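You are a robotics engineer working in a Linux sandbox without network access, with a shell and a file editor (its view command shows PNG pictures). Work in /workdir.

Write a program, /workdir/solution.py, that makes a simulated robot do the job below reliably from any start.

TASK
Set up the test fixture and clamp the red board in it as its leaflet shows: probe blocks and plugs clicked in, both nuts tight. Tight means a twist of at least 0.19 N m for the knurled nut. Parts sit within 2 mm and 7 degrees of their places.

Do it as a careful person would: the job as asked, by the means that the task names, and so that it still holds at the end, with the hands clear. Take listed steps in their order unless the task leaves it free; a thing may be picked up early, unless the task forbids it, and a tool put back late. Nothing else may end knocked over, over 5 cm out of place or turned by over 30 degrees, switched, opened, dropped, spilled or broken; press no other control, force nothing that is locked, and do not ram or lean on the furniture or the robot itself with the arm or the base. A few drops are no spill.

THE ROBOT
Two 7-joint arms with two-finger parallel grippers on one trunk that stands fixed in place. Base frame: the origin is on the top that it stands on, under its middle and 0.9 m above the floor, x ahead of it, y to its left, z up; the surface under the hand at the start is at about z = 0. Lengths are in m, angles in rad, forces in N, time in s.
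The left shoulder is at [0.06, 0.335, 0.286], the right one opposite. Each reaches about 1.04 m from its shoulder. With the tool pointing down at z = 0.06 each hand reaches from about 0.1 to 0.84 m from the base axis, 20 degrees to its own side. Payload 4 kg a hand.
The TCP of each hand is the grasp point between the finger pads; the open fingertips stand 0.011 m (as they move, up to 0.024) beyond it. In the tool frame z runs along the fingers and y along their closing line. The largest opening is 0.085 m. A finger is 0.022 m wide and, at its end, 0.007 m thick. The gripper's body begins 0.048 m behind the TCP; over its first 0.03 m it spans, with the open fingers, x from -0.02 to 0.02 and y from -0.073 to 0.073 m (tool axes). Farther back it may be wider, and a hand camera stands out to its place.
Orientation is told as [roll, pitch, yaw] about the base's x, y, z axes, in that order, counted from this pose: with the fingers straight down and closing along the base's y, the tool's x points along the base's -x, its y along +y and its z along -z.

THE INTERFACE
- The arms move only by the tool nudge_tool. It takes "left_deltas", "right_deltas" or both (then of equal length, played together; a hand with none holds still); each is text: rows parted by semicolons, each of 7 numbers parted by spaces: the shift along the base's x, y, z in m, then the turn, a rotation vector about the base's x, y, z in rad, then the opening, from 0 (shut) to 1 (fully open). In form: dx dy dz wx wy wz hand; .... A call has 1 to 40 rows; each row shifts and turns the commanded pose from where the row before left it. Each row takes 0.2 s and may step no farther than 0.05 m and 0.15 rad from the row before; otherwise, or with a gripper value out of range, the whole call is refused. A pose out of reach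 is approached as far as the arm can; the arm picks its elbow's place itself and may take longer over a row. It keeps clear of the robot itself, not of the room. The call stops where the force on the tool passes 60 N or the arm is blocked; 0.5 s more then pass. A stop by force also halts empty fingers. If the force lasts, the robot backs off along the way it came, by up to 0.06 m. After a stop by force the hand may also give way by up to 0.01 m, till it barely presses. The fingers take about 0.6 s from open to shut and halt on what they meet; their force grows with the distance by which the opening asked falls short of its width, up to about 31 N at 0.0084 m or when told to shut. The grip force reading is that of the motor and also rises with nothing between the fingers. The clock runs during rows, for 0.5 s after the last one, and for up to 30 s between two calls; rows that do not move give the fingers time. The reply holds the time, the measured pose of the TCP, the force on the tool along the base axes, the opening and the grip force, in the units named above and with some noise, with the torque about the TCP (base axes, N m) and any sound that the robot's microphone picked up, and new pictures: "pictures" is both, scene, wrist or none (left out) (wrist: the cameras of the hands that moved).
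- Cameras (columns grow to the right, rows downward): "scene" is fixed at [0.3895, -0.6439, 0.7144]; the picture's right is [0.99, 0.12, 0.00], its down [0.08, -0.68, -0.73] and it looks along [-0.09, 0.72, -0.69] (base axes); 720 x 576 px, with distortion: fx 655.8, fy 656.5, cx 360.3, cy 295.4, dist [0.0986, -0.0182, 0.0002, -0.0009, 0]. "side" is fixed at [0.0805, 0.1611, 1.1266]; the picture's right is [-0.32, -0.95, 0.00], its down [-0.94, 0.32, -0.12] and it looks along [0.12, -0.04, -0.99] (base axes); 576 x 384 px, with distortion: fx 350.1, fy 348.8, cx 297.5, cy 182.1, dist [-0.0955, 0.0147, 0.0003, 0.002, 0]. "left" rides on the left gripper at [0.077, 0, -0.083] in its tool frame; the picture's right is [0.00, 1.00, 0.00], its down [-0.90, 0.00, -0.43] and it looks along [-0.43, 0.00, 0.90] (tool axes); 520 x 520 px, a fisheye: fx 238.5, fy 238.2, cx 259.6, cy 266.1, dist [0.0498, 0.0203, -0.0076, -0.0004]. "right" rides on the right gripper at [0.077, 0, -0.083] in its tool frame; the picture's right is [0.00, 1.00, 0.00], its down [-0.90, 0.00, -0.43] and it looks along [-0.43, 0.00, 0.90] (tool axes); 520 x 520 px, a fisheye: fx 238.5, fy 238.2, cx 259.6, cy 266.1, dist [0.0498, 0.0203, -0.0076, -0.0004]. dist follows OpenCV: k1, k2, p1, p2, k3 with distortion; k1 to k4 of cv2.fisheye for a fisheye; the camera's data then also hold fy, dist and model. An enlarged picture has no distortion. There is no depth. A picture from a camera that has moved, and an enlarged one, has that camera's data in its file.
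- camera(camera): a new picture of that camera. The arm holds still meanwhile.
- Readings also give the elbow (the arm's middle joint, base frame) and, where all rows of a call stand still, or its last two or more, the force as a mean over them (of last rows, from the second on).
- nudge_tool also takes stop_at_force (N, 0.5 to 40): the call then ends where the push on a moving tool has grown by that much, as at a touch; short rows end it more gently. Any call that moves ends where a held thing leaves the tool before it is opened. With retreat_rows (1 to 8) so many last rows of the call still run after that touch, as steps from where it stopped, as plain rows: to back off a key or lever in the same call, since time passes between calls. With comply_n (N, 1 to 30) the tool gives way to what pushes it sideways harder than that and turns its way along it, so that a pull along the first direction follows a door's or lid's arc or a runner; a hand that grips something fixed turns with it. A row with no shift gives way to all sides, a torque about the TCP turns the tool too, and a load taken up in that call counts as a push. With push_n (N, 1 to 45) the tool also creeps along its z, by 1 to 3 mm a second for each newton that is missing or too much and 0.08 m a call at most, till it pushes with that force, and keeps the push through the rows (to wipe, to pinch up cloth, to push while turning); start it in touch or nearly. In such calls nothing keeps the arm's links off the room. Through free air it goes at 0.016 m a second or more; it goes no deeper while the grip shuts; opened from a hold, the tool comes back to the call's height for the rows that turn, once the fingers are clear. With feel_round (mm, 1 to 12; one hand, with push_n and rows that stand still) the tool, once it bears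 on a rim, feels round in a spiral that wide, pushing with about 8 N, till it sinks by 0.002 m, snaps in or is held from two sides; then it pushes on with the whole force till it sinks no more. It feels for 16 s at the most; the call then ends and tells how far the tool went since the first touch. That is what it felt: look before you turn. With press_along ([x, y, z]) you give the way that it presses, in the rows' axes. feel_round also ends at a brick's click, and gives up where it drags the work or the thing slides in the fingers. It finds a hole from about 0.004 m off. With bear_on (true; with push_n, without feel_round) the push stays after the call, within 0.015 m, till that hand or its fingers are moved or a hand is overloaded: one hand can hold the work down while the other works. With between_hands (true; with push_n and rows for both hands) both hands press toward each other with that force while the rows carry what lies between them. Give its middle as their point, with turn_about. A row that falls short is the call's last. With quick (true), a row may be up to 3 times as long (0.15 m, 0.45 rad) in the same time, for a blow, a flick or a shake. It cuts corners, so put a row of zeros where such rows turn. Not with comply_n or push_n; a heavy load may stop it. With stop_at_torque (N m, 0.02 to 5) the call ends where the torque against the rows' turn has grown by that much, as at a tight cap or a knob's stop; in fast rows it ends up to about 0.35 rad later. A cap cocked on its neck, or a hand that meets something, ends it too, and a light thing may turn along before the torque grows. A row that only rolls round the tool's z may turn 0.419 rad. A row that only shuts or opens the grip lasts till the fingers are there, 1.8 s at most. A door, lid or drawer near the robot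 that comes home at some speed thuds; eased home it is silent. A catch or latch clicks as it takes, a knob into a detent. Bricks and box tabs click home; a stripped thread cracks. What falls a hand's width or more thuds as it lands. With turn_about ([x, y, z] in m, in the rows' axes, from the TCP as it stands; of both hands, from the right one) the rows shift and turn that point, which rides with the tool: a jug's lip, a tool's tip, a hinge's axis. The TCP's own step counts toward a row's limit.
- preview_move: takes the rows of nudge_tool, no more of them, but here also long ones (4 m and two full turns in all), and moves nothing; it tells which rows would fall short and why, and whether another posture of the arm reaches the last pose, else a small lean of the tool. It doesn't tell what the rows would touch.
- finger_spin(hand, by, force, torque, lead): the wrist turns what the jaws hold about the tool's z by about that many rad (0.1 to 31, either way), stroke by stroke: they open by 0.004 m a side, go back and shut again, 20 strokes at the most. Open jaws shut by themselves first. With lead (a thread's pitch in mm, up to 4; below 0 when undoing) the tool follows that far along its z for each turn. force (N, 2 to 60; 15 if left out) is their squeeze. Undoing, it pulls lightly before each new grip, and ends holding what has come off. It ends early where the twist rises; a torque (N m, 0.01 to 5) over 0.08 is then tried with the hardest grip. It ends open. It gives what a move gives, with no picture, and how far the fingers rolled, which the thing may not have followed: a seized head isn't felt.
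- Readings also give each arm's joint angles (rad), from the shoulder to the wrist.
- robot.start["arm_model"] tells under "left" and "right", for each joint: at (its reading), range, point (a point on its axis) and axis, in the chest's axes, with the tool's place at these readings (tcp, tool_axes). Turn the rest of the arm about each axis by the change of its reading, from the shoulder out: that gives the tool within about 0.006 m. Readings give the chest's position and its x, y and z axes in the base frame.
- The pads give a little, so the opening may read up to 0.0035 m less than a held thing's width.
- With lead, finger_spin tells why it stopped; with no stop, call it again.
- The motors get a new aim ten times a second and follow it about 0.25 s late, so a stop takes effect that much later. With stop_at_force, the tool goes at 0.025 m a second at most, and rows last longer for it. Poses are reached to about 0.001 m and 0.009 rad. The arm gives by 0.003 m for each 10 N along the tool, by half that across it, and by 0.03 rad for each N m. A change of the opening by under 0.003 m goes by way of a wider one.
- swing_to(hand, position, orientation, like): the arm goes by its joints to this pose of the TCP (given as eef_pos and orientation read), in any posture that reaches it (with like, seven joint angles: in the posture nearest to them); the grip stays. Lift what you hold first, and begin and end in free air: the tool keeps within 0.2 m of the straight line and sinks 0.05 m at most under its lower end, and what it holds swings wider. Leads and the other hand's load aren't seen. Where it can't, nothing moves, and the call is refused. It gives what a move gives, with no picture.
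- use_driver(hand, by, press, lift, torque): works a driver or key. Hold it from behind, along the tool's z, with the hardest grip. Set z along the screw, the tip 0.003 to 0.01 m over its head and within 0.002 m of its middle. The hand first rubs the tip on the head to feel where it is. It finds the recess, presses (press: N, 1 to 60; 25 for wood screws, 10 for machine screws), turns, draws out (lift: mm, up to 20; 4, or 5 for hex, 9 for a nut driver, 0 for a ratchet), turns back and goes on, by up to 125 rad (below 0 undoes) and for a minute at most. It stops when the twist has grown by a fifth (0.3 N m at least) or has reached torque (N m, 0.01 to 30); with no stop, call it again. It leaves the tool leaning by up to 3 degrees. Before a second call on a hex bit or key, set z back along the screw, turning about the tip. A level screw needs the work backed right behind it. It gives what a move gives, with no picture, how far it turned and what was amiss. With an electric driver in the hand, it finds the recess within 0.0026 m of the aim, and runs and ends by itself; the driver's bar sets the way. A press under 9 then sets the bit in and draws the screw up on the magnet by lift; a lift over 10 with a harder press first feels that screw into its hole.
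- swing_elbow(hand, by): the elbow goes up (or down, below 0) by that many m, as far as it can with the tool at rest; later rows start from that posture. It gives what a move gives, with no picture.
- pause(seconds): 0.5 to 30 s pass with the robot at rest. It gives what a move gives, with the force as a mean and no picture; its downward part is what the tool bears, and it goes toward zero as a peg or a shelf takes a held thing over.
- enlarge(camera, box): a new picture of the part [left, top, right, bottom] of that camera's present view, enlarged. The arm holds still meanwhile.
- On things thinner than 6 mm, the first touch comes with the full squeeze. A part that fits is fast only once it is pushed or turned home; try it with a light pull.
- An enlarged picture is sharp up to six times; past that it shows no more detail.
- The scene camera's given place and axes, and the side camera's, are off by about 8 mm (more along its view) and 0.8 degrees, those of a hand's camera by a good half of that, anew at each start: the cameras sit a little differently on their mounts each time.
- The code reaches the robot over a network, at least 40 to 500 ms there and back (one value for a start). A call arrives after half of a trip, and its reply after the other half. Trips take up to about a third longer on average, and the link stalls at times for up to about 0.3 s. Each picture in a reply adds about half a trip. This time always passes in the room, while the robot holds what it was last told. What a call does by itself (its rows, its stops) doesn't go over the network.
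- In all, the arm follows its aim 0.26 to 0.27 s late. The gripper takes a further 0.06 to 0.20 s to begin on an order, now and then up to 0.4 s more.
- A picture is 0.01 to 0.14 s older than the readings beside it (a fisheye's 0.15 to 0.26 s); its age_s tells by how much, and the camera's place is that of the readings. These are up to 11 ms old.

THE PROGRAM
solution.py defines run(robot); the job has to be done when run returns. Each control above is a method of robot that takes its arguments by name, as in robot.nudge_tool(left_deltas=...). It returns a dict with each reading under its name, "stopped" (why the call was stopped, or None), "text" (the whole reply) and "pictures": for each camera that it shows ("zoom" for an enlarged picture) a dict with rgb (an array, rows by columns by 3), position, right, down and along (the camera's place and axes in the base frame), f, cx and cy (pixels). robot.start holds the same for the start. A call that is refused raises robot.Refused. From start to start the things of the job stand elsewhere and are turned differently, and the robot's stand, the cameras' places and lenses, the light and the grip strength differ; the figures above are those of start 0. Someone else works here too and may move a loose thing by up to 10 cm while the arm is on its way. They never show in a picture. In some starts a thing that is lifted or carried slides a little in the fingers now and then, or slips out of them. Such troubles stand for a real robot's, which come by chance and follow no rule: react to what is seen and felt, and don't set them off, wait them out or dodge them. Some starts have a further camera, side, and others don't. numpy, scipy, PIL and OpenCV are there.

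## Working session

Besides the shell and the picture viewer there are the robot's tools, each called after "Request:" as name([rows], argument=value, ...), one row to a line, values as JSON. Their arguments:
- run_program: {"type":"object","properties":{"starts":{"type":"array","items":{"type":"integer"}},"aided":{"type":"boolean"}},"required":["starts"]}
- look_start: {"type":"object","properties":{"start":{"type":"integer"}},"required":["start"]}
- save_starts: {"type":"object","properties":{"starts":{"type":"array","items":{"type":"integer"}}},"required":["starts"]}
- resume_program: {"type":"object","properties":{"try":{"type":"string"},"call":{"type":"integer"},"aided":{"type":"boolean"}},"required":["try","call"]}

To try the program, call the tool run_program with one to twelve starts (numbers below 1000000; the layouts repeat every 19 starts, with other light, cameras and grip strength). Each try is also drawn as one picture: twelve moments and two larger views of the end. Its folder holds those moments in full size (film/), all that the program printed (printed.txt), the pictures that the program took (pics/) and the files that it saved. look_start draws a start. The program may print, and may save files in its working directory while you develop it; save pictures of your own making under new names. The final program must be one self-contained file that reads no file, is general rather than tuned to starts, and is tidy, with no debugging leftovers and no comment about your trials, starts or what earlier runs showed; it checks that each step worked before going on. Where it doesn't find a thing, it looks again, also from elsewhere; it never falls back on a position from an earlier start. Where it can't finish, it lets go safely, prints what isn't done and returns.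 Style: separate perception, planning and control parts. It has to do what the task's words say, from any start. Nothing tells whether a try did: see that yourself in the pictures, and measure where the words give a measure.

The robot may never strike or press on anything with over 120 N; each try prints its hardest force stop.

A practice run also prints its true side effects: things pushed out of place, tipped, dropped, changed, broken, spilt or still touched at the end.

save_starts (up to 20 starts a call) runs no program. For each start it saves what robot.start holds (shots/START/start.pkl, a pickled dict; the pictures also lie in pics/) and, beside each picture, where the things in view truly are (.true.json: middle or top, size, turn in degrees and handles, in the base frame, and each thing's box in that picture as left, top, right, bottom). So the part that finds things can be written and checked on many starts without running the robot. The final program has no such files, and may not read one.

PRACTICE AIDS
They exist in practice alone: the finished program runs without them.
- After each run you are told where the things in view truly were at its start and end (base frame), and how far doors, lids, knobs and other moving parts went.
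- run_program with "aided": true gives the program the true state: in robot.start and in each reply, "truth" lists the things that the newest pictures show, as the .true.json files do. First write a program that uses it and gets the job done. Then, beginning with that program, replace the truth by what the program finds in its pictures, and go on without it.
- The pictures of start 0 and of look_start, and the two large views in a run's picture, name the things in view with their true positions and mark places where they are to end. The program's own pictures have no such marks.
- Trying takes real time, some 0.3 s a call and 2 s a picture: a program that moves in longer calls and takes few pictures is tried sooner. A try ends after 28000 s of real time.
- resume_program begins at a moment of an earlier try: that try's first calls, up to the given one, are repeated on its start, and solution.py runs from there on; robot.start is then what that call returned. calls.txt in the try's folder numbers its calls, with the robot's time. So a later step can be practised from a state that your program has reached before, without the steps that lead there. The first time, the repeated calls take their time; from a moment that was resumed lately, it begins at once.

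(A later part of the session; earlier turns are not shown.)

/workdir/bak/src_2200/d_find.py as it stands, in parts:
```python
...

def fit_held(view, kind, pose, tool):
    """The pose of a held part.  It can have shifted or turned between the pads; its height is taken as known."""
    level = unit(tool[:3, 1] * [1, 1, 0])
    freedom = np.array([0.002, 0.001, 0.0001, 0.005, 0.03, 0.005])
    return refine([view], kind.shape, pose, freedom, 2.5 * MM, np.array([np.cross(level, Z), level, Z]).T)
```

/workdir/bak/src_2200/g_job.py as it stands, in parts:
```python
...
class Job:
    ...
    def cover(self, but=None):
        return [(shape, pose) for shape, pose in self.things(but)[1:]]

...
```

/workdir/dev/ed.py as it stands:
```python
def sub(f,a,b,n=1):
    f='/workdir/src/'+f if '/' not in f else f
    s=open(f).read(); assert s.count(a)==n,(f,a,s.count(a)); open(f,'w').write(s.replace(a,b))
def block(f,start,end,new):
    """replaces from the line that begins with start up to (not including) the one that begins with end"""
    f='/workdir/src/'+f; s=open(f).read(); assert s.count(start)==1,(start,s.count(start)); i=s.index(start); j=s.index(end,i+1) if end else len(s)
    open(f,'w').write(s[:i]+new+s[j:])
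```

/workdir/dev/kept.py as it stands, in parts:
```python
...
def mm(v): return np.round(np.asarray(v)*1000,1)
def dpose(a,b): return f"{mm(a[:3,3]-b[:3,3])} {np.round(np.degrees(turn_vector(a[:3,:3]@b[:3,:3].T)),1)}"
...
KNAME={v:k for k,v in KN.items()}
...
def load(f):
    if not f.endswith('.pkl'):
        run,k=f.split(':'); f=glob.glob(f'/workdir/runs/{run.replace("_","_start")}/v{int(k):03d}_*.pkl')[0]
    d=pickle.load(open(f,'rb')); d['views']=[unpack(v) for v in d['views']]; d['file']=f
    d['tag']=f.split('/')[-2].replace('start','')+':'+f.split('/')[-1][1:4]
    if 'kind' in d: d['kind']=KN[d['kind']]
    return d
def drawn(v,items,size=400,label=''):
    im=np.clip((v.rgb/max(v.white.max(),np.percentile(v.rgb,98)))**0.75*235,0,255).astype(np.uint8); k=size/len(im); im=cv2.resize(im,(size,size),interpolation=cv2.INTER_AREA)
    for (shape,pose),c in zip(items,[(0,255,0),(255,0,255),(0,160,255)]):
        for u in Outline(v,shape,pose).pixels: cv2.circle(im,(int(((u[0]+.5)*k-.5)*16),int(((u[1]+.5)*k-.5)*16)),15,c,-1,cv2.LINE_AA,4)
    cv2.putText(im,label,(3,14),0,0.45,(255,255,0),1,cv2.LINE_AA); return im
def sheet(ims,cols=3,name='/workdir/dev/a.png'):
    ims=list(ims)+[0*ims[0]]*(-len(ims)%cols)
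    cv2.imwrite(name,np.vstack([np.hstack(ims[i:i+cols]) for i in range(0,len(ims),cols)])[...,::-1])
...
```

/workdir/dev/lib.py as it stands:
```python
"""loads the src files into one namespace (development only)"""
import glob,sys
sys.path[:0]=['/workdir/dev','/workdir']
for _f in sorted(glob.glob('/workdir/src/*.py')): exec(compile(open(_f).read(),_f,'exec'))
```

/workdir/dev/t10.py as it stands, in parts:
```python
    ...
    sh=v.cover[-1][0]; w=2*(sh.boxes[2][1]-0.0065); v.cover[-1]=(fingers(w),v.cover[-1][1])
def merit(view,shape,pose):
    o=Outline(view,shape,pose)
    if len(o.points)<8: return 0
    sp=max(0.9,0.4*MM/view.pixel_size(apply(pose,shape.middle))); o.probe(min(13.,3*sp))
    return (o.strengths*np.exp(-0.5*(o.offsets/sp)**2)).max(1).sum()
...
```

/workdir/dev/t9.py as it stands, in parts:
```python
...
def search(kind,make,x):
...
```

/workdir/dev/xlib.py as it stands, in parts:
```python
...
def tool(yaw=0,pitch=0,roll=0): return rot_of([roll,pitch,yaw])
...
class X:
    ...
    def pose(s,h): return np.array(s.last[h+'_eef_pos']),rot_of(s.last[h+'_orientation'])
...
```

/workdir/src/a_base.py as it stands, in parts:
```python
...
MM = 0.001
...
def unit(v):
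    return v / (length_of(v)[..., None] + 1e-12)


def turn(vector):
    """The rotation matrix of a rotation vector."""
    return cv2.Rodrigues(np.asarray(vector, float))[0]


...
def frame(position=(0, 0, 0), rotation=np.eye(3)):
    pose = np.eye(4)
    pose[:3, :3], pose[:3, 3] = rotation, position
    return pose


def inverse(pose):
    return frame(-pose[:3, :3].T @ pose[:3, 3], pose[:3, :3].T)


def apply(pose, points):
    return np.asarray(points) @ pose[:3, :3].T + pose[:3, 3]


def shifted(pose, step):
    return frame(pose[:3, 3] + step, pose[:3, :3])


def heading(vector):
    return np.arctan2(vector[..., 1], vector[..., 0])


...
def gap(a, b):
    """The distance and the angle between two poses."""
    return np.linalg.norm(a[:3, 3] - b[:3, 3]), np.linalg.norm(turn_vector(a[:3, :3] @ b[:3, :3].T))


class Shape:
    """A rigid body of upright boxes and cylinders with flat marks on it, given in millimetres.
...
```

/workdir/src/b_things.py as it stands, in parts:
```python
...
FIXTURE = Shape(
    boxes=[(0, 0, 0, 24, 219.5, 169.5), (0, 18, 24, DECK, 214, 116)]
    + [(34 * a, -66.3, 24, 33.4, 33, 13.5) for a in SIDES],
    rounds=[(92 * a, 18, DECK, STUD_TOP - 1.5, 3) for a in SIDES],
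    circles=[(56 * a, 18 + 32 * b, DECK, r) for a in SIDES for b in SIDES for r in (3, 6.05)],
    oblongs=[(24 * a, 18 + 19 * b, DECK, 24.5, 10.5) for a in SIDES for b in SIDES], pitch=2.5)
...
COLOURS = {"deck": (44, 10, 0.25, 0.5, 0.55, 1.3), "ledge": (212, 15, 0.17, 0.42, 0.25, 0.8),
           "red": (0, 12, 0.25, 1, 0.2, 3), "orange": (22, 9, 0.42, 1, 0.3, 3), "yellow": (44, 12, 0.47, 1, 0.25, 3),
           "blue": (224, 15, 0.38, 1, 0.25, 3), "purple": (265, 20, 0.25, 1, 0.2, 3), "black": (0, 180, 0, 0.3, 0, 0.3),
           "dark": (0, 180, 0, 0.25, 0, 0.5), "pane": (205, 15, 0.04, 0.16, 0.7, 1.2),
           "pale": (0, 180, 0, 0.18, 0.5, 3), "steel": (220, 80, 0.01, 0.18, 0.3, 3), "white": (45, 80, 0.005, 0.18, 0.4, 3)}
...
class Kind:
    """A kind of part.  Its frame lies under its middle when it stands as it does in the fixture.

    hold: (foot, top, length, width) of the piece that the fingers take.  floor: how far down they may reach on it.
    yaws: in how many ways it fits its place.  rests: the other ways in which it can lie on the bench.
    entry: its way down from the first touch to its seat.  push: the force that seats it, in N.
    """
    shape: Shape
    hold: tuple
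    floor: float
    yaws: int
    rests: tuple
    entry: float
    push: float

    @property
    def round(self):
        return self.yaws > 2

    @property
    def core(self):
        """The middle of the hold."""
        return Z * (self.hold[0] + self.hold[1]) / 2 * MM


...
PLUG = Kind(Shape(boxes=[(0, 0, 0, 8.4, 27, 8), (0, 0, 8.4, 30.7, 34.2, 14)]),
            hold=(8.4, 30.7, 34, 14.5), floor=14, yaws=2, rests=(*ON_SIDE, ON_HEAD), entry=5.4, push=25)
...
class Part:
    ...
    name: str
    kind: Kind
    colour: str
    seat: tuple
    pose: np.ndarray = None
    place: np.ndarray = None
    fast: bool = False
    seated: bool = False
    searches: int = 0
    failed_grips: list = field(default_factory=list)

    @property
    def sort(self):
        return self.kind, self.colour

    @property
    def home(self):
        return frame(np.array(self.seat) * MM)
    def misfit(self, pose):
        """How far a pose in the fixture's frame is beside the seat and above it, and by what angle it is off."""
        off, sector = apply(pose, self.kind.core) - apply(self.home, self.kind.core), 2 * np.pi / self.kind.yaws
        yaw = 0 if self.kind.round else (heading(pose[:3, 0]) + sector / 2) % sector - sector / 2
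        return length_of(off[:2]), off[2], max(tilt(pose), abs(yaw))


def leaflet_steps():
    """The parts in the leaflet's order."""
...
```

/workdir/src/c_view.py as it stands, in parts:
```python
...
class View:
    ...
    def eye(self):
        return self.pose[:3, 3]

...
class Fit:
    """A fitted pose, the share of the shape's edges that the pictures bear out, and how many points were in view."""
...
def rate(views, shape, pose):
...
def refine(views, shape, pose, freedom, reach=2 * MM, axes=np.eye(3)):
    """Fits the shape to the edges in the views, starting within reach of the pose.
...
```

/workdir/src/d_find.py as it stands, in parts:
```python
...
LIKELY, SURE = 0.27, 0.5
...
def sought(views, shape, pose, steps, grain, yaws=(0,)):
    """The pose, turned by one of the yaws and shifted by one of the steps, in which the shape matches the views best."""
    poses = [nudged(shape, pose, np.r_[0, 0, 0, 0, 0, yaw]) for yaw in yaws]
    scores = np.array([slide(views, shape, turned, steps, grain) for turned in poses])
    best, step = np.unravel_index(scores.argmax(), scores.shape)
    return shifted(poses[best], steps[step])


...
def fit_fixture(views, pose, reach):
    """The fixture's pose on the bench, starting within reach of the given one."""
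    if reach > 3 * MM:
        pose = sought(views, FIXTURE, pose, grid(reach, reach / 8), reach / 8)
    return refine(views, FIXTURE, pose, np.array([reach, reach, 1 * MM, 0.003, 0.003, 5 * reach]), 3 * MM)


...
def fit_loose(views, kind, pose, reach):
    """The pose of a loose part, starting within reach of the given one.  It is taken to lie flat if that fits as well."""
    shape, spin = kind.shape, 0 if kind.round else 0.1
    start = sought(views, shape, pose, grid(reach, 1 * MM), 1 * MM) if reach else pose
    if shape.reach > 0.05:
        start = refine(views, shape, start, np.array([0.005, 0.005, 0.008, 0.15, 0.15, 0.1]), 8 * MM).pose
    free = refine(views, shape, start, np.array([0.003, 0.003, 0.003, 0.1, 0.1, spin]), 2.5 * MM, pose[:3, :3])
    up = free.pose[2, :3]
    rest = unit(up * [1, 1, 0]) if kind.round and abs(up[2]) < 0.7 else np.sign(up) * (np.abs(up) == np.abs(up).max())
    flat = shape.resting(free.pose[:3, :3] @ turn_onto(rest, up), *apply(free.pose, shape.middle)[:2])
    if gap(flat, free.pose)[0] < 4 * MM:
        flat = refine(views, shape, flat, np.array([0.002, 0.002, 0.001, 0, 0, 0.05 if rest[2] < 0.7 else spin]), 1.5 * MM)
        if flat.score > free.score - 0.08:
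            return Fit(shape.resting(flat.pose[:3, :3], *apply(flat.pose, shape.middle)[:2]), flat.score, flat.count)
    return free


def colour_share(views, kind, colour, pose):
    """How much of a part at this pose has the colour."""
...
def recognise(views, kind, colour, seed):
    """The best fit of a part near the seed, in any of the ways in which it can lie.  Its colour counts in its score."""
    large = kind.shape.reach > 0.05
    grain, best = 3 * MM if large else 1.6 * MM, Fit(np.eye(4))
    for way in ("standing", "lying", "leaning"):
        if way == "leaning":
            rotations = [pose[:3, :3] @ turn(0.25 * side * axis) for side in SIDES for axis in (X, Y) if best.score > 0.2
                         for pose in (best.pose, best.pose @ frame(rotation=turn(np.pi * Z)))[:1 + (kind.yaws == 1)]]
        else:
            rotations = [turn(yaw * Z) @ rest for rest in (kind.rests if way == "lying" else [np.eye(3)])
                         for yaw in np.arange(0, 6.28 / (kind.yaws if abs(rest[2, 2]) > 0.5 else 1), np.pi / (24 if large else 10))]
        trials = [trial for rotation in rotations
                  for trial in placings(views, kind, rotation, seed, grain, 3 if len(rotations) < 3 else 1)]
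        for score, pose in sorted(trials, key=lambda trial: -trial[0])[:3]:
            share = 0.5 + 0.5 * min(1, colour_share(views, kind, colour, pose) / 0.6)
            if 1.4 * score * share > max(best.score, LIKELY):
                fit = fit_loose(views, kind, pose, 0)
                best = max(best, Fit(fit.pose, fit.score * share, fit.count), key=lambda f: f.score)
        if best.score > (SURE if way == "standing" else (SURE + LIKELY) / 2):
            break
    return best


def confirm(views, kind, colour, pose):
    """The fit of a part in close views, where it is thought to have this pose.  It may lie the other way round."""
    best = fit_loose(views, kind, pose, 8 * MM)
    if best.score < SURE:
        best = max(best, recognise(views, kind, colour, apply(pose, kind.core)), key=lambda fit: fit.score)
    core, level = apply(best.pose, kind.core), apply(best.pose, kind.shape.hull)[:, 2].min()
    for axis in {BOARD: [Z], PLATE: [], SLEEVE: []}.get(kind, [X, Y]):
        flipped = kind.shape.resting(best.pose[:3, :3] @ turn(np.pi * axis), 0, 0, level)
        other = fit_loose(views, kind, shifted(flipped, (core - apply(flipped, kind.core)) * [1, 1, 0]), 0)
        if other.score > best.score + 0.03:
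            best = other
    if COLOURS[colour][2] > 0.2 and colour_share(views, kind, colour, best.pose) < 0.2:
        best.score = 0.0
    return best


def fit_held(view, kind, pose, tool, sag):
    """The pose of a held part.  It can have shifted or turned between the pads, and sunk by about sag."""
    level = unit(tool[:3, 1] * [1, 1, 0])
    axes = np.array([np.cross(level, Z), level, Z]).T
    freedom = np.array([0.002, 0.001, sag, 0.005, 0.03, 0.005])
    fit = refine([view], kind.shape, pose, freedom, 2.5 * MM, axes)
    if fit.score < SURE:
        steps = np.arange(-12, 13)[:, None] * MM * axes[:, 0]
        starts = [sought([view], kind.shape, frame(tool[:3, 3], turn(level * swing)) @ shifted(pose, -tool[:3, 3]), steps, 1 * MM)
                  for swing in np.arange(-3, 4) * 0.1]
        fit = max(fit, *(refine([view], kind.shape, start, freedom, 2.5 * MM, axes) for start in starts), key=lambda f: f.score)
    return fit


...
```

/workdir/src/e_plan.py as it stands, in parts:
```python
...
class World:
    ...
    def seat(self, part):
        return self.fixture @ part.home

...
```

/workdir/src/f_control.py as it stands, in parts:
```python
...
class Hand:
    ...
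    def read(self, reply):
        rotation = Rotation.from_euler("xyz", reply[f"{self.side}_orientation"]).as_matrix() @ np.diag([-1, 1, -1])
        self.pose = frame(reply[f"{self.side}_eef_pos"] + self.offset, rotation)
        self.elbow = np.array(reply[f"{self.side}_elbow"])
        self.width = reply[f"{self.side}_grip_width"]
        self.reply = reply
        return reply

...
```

```bash
cd /workdir/dev && python3 - <<'EOF'
from ed import *
f='d_find.py'
block(f,"def fit_held(",None,'''def fit_held(view, kind, pose, tool):
    """The pose of a held part, which is thought to have this one.  It can have shifted or turned between the pads.

    One view cannot tell how far the part has moved along the line of sight, so it is taken to keep its height.
    """
    level = unit(tool[:3, 1] * [1, 1, 0])
    axes = np.array([np.cross(level, Z), level, Z]).T
    freedom = np.array([0.002, 0.001, 0.0001, 0.003, 0.03 if kind.large else 0.008, 0.004])
    near = refine([view], kind.shape, pose, freedom, 2.5 * MM, axes)
    if near.score > SURE:
        return near
    steps = np.arange(-12, 13)[:, None] * MM * axes[:, 0]
    starts = [sought([view], kind.shape, frame(tool[:3, 3], turn(level * swing)) @ shifted(pose, -tool[:3, 3]), steps, 1 * MM)
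              for swing in np.arange(-3, 4) * 0.1]
    others = [refine([view], kind.shape, start, freedom, 2.5 * MM, axes) for start in starts]
    return max(near, *others, key=lambda fit: fit.score * min(fit.count, near.count) * (0.8 - 0.5 * gap(fit.pose, pose)[1]
                                                                                        + 0.2 * (fit is near)))


def fit_seated(views, kind, fixture, seat):
    """The fit of a part that is to be in its seat.  The seat and the fitted pose are in the fixture's frame.

    The part is kept at the seat's height, so that standing too high shows as standing beside it.
    """
    seen = fit_fixture(views, fixture, 2 * MM).pose
    freedom = np.array([0.001, 0.001, 0, 0.003, 0.003, 0 if kind.round else 0.005])
    fit = refine(views, kind.shape, seen @ seat, freedom, 2.5 * MM)
    return Fit(inverse(seen) @ fit.pose, fit.score, fit.count)
''')
sub(f,"np.array([reach, reach, 1 * MM, 0.003, 0.003, 5 * reach])","np.array([reach, reach, 0.12 * MM, 0.0005, 0.0005, 2 * reach])")
sub(f,"    if shape.reach > 0.05:\n","    if kind.large:\n")
sub(f,"""    large = kind.shape.reach > 0.05
    grain, best = 3 * MM if large else 1.6 * MM, Fit(np.eye(4))
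""","""    grain, spin = (3 * MM, np.pi / 24) if kind.large else (1.6 * MM, np.pi / 10)
    best = Fit(np.eye(4))
""")
sub(f,"np.pi / (24 if large else 10))]","spin)]")
sub(f,"""    if COLOURS[colour][2] > 0.2 and colour_share(views, kind, colour, best.pose) < 0.2:
        best.score = 0.0
""","""    latest = refine(views[-1:], kind.shape, best.pose, np.array([0.001, 0.001, 0, 0, 0, 0]), 2.5 * MM)
    if latest.score < LIKELY or COLOURS[colour][2] > 0.2 and colour_share(views[-1:], kind, colour, best.pose) < 0.2:
        best.score = 0.0
""")
sub(f,'''where it is thought to have this pose.  It may lie the other way round."""''','''where it is thought to have this pose.

    It may lie the other way round.  The score is nil if the last view shows that it has gone.
    """''')
f='b_things.py'
sub(f,'''    @property
    def core(self):''','''    @property
    def large(self):
        return self.shape.reach > 0.05

    @property
    def core(self):''')
sub(f,"    searches: int = 0\n","    goes: int = 0\n    searches: int = 0\n")
EOF
cat > t13.py <<'EOF'
from kept import *
exec(open('t10.py').read().split("def merit")[0])
# fixture fits with the tighter prior; seated fits
for s in (0,3,6,9):
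    E=[];S=[]
    for f in sorted(glob.glob(f'/workdir/runs/016_start{s}/v*_fixture.pkl')):
        d=load(f); r=fit_fixture(d['views'],d['pose'],2*MM); o=d['fit']
        E.append([r.score,r.score-rate(d['views'],FIXTURE,o).score,*mm(r.pose[:3,3]-d['pose'][:3,3]),*mm(o[:3,3]-d['pose'][:3,3]),np.degrees(heading(r.pose[:3,0])-heading(d['pose'][:3,0]))])
    E=np.array(E); print(s,'min',E[:,0].min().round(2),'dscore',E[:,1].mean().round(3),E[:,1].min().round(2),'new rms',np.sqrt((E[:,2:5]**2).mean(0)),'max',abs(E[:,2:5]).max(0),'old rms',np.sqrt((E[:,5:8]**2).mean(0)),abs(E[:,5:8]).max(0),'yaw',abs(E[:,8]).max().round(2))
    parts=leaflet_steps(); out=[]
    for l0,l1 in zip(*[(L:=open(f'/workdir/runs/016_start{s}/out.txt').read().splitlines()),L[1:]]):
        if 'seated?' in l1:
            name=re.search(r'(SEATED|again) (.*)',L[L.index(l1)+1])[2]; p=[q for q in parts if q.name==name][0]
            d=load(f"016_{s}:"+re.search(r'fixture v(\d+)',l0)[1]); fit=fit_seated(d['views'],p.kind,d['pose'],p.home); b,a,an=p.misfit(fit.pose)
            out.append(f"{KNAME[p.kind]} {fit.score:.2f} {1000*b:.1f} {np.degrees(an):.0f}")
    print('   ','; '.join(out))
EOF
OMP_NUM_THREADS=1 python3 t13.py
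```

```text
0 min 0.3 dscore -0.049 -0.29 new rms [0.94 0.54 0.12] max [3.4 1.8 0.4] old rms [0.9  0.63 1.07] [3.2 2.4 4. ] yaw 0.65
    block 0.80 0.1 1; block 0.82 0.3 1; block 0.85 0.1 0; block 0.83 0.2 0; pin 0.53 0.6 0; pin 0.70 0.4 0; post 0.66 0.3 0; post 0.71 0.4 0; post 0.72 0.4 0; post 0.71 0.3 0; board 0.70 0.4 0; sleeve 0.72 0.5 0; sleeve 0.72 0.5 0; plate 0.54 2.3 0; nut 0.64 0.4 0; nut 0.76 0.8 0; plug 0.55 0.6 0; plug 0.50 1.8 0
3 min 0.44 dscore -0.028 -0.1 new rms [0.72 0.76 0.1 ] max [2.1 2.3 0.3] old rms [0.68 0.68 0.65] [1.9 1.7 1.5] yaw 0.28
    block 0.73 0.0 0; block 0.74 0.1 0; block 0.73 0.1 1; block 0.78 0.3 0; pin 0.68 0.6 0; pin 0.65 0.4 0; post 0.69 0.5 0; post 0.76 0.6 0; board 0.70 1.0 0; sleeve 0.70 0.3 0; sleeve 0.72 0.5 0; plate 0.53 0.4 0; nut 0.71 0.3 0; nut 0.75 0.2 0; plug 0.48 1.6 0; plug 0.34 1.0 0
6 min 0.44 dscore -0.037 -0.19 new rms [0.72 0.68 0.11] max [1.7 2.1 0.2] old rms [0.72 0.65 0.63] [1.8 2.2 1.3] yaw 0.42
    block 0.86 0.1 0; block 0.83 0.0 0; block 0.70 0.1 0; block 0.85 0.4 0; pin 0.66 0.6 0; pin 0.55 0.4 0; post 0.54 0.3 0; post 0.80 0.4 0; board 0.66 0.8 0; sleeve 0.67 0.5 0; sleeve 0.68 0.4 0; plate 0.53 0.6 0; nut 0.73 0.6 0; nut 0.69 0.6 0; plug 0.47 1.1 0; plug 0.59 0.3 0
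9 min 0.42 dscore -0.023 -0.08 new rms [0.6  0.54 0.07] max [1.7 1.5 0.2] old rms [0.6  0.58 0.42] [1.6 1.5 1.2] yaw 0.33
    block 0.77 0.3 0; block 0.92 0.2 0; block 0.79 0.1 0; block 0.82 0.4 0; pin 0.63 0.4 0; pin 0.63 0.5 0; post 0.75 0.4 0; post 0.79 0.2 0; board 0.67 0.1 0; sleeve 0.75 0.1 0; sleeve 0.73 0.4 0; plate 0.57 1.4 0; nut 0.70 0.6 0; nut 0.75 0.5 0; plug 0.32 0.3 0; plug 0.47 1.3 0; plug 0.44 0.9 0
```

```bash
cd /workdir/dev && cat > t14.py <<'EOF'
from kept import *
ims=[]; P={p.name:p for p in leaflet_steps()}
for tag,name in (('016_0:91','white plug'),('016_3:72','white plug'),('016_3:67','purple plug'),('016_9:66','purple plug'),('016_0:64','pressure plate'),('016_0:75','purple plug')):
    d=load(tag); p=P[name]; v=d['views'][0]; F=fit_fixture([v],d['pose'],2*MM); print(tag,round(F.score,2),dpose(F.pose,d['pose']))
    ims.append(drawn(v,[(FIXTURE,F.pose),(p.kind.shape,F.pose@p.home)],size=520,label=tag))
sheet(ims[:6],3)
EOF
OMP_NUM_THREADS=1 python3 t14.py
```

```text
016_0:91 0.54 [-0.4  0.3  0.1] [-0.   0.   0.1]
016_3:72 0.57 [ 0.7 -1.3  0. ] [ 0.   0.  -0.1]
016_3:67 0.5 [-0.4  0.3  0. ] [-0.   0.  -0.2]
016_9:66 0.62 [-0.2 -0.4 -0. ] [-0.  -0.   0.2]
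016_0:64 0.64 [ 0.4  0.4 -0. ] [ 0.  -0.   0.1]
016_0:75 0.3 [ 1.3  0.5 -0.1] [ 0.  -0.  -0.1]
```

View /workdir/dev/a.png

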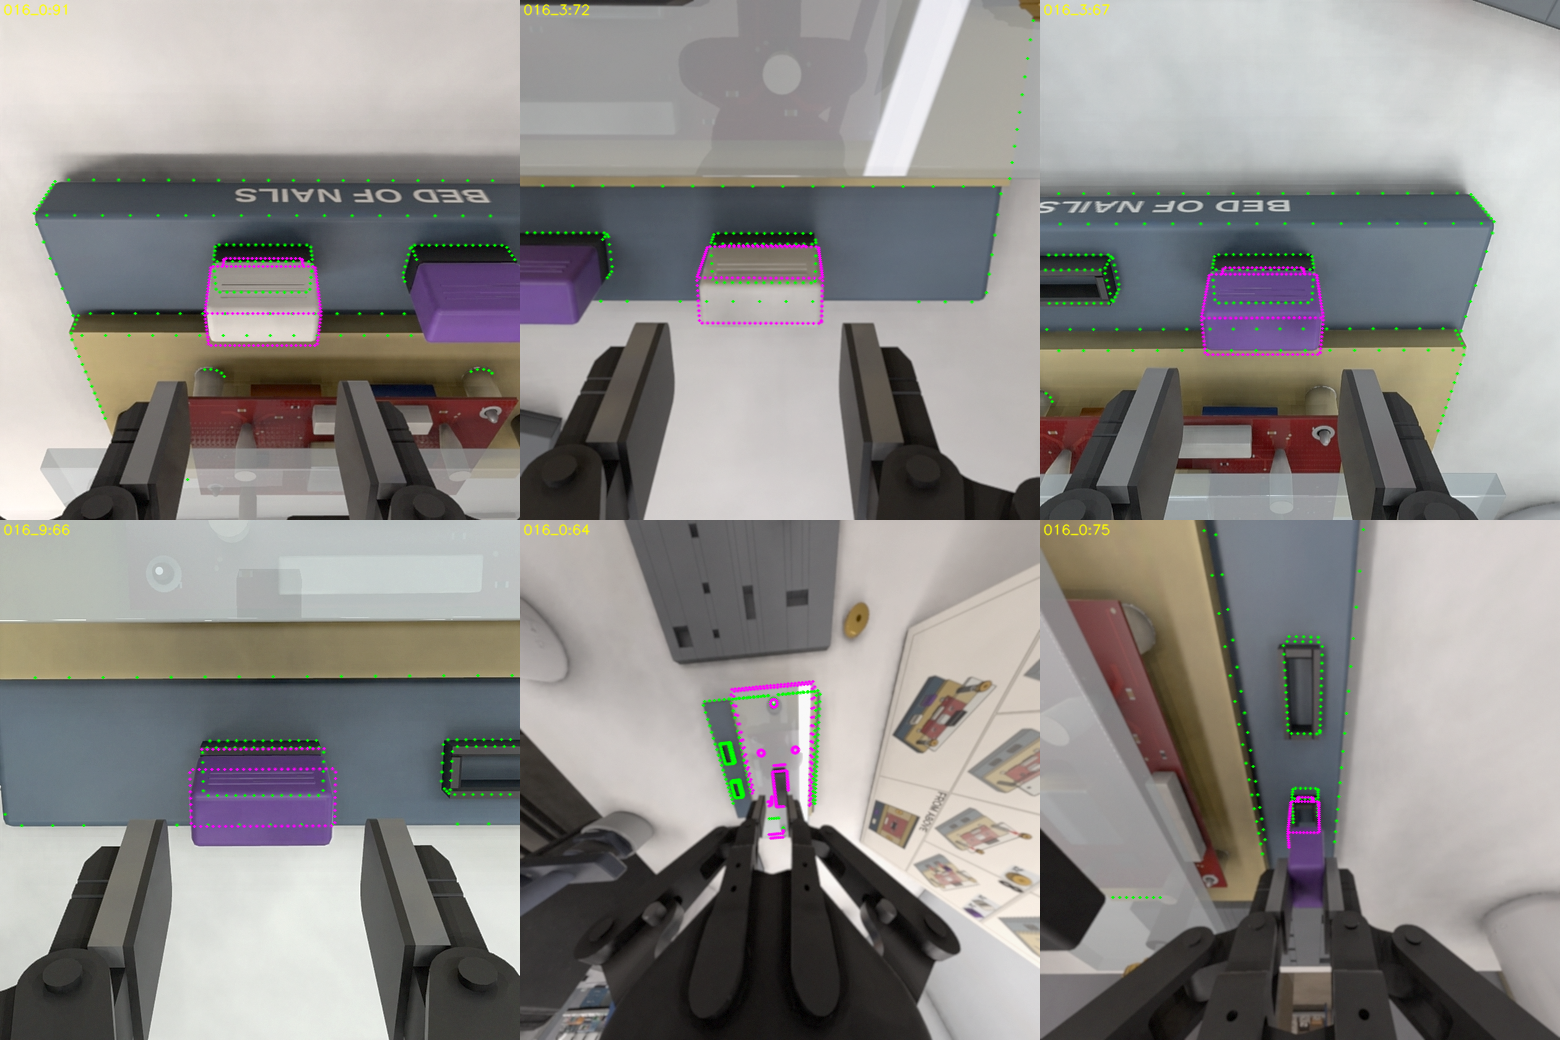

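```bash
cd /workdir/dev && cat > t15.py <<'EOF'
from kept import *
P={p.name:p for p in leaflet_steps()}; C=[]
for s in (0,3,6,9):
    L=open(f'/workdir/runs/016_start{s}/out.txt').read().splitlines()
    for l0,l1,l2 in zip(L,L[1:],L[2:]):
        if 'seated? plug' in l1:
            p=P[re.search(r'(SEATED|again) (.*)',l2)[2]]; d=load(f"016_{s}:"+re.search(r'fixture v(\d+)',l0)[1]); v=d['views'][0]
            v.cover.append((PLUG.shape,d['pose']@p.home)); F=fit_fixture([v],d['pose'],2*MM); v.cover.pop(); v.cover.append((FIXTURE,F.pose))
            C.append((d['tag'],v,F.pose@p.home))
for name,sh in (('now',PLUG.shape),('body',Shape(boxes=[(0,0,8.6,30.5,33.6,13.8)])),('body2',Shape(boxes=[(0,0,8.9,30.3,33.4,13.4)])),('body3',Shape(boxes=[(0,0,8.4,30,33.8,13.6)]))):
  for reach in (1.2,2.5):
    out=[]
    for tag,v,seat in C:
        f=refine([v],sh,seat,np.array([0.001,0.001,0,0.003,0.003,0.005]),reach*MM); out.append(f"{tag[4:]} {rate([v],sh,seat).score:.2f}>{f.score:.2f} {1000*np.linalg.norm(apply(f.pose,PLUG.core)-apply(seat,PLUG.core)):.1f}")
    print(name,reach,' | '.join(out))
EOF
OMP_NUM_THREADS=1 python3 t15.py
```

```text
now 1.2 0:085 0.26>0.57 0.8 | 0:091 0.24>0.60 1.8 | 3:067 0.33>0.55 1.5 | 3:072 0.34>0.35 0.3 | 6:068 0.37>0.57 0.7 | 6:072 0.51>0.59 0.5 | 9:066 0.22>0.30 0.4 | 9:070 0.29>0.56 1.3 | 9:072 0.25>0.55 1.0
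now 2.5 0:085 0.26>0.57 0.7 | 0:091 0.24>0.59 1.8 | 3:067 0.33>0.56 1.5 | 3:072 0.34>0.55 1.7 | 6:068 0.37>0.55 0.7 | 6:072 0.51>0.58 0.4 | 9:066 0.22>0.30 0.3 | 9:070 0.29>0.55 1.3 | 9:072 0.25>0.55 1.0
body 1.2 0:085 0.39>0.59 0.5 | 0:091 0.30>0.74 1.8 | 3:067 0.34>0.66 1.5 | 3:072 0.30>0.47 0.5 | 6:068 0.31>0.58 1.0 | 6:072 0.62>0.76 0.3 | 9:066 0.24>0.34 0.3 | 9:070 0.31>0.77 1.3 | 9:072 0.29>0.76 1.1
body 2.5 0:085 0.39>0.59 0.6 | 0:091 0.30>0.74 1.8 | 3:067 0.34>0.66 1.5 | 3:072 0.30>0.54 1.7 | 6:068 0.31>0.57 1.0 | 6:072 0.62>0.76 0.3 | 9:066 0.24>0.33 0.2 | 9:070 0.31>0.77 1.3 | 9:072 0.29>0.75 1.1
body2 1.2 0:085 0.48>0.67 0.4 | 0:091 0.27>0.64 2.2 | 3:067 0.33>0.64 2.0 | 3:072 0.22>0.48 0.9 | 6:068 0.26>0.52 1.1 | 6:072 0.60>0.69 0.4 | 9:066 0.26>0.45 1.1 | 9:070 0.29>0.62 1.4 | 9:072 0.31>0.64 1.1
body2 2.5 0:085 0.48>0.67 0.4 | 0:091 0.27>0.64 2.2 | 3:067 0.33>0.63 1.9 | 3:072 0.22>0.49 1.8 | 6:068 0.26>0.43 1.0 | 6:072 0.60>0.70 0.4 | 9:066 0.26>0.33 0.3 | 9:070 0.29>0.62 1.4 | 9:072 0.31>0.64 1.1
body3 1.2 0:085 0.52>0.59 0.3 | 0:091 0.36>0.60 1.6 | 3:067 0.43>0.62 1.5 | 3:072 0.30>0.44 0.5 | 6:068 0.33>0.46 0.6 | 6:072 0.66>0.67 0.2 | 9:066 0.26>0.35 0.4 | 9:070 0.31>0.69 1.1 | 9:072 0.31>0.69 0.9
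body3 2.5 0:085 0.52>0.59 0.3 | 0:091 0.36>0.60 1.6 | 3:067 0.43>0.60 1.4 | 3:072 0.30>0.55 2.0 | 6:068 0.33>0.48 0.6 | 6:072 0.66>0.68 0.2 | 9:066 0.26>0.35 0.4 | 9:070 0.31>0.69 1.1 | 9:072 0.31>0.69 0.9
```

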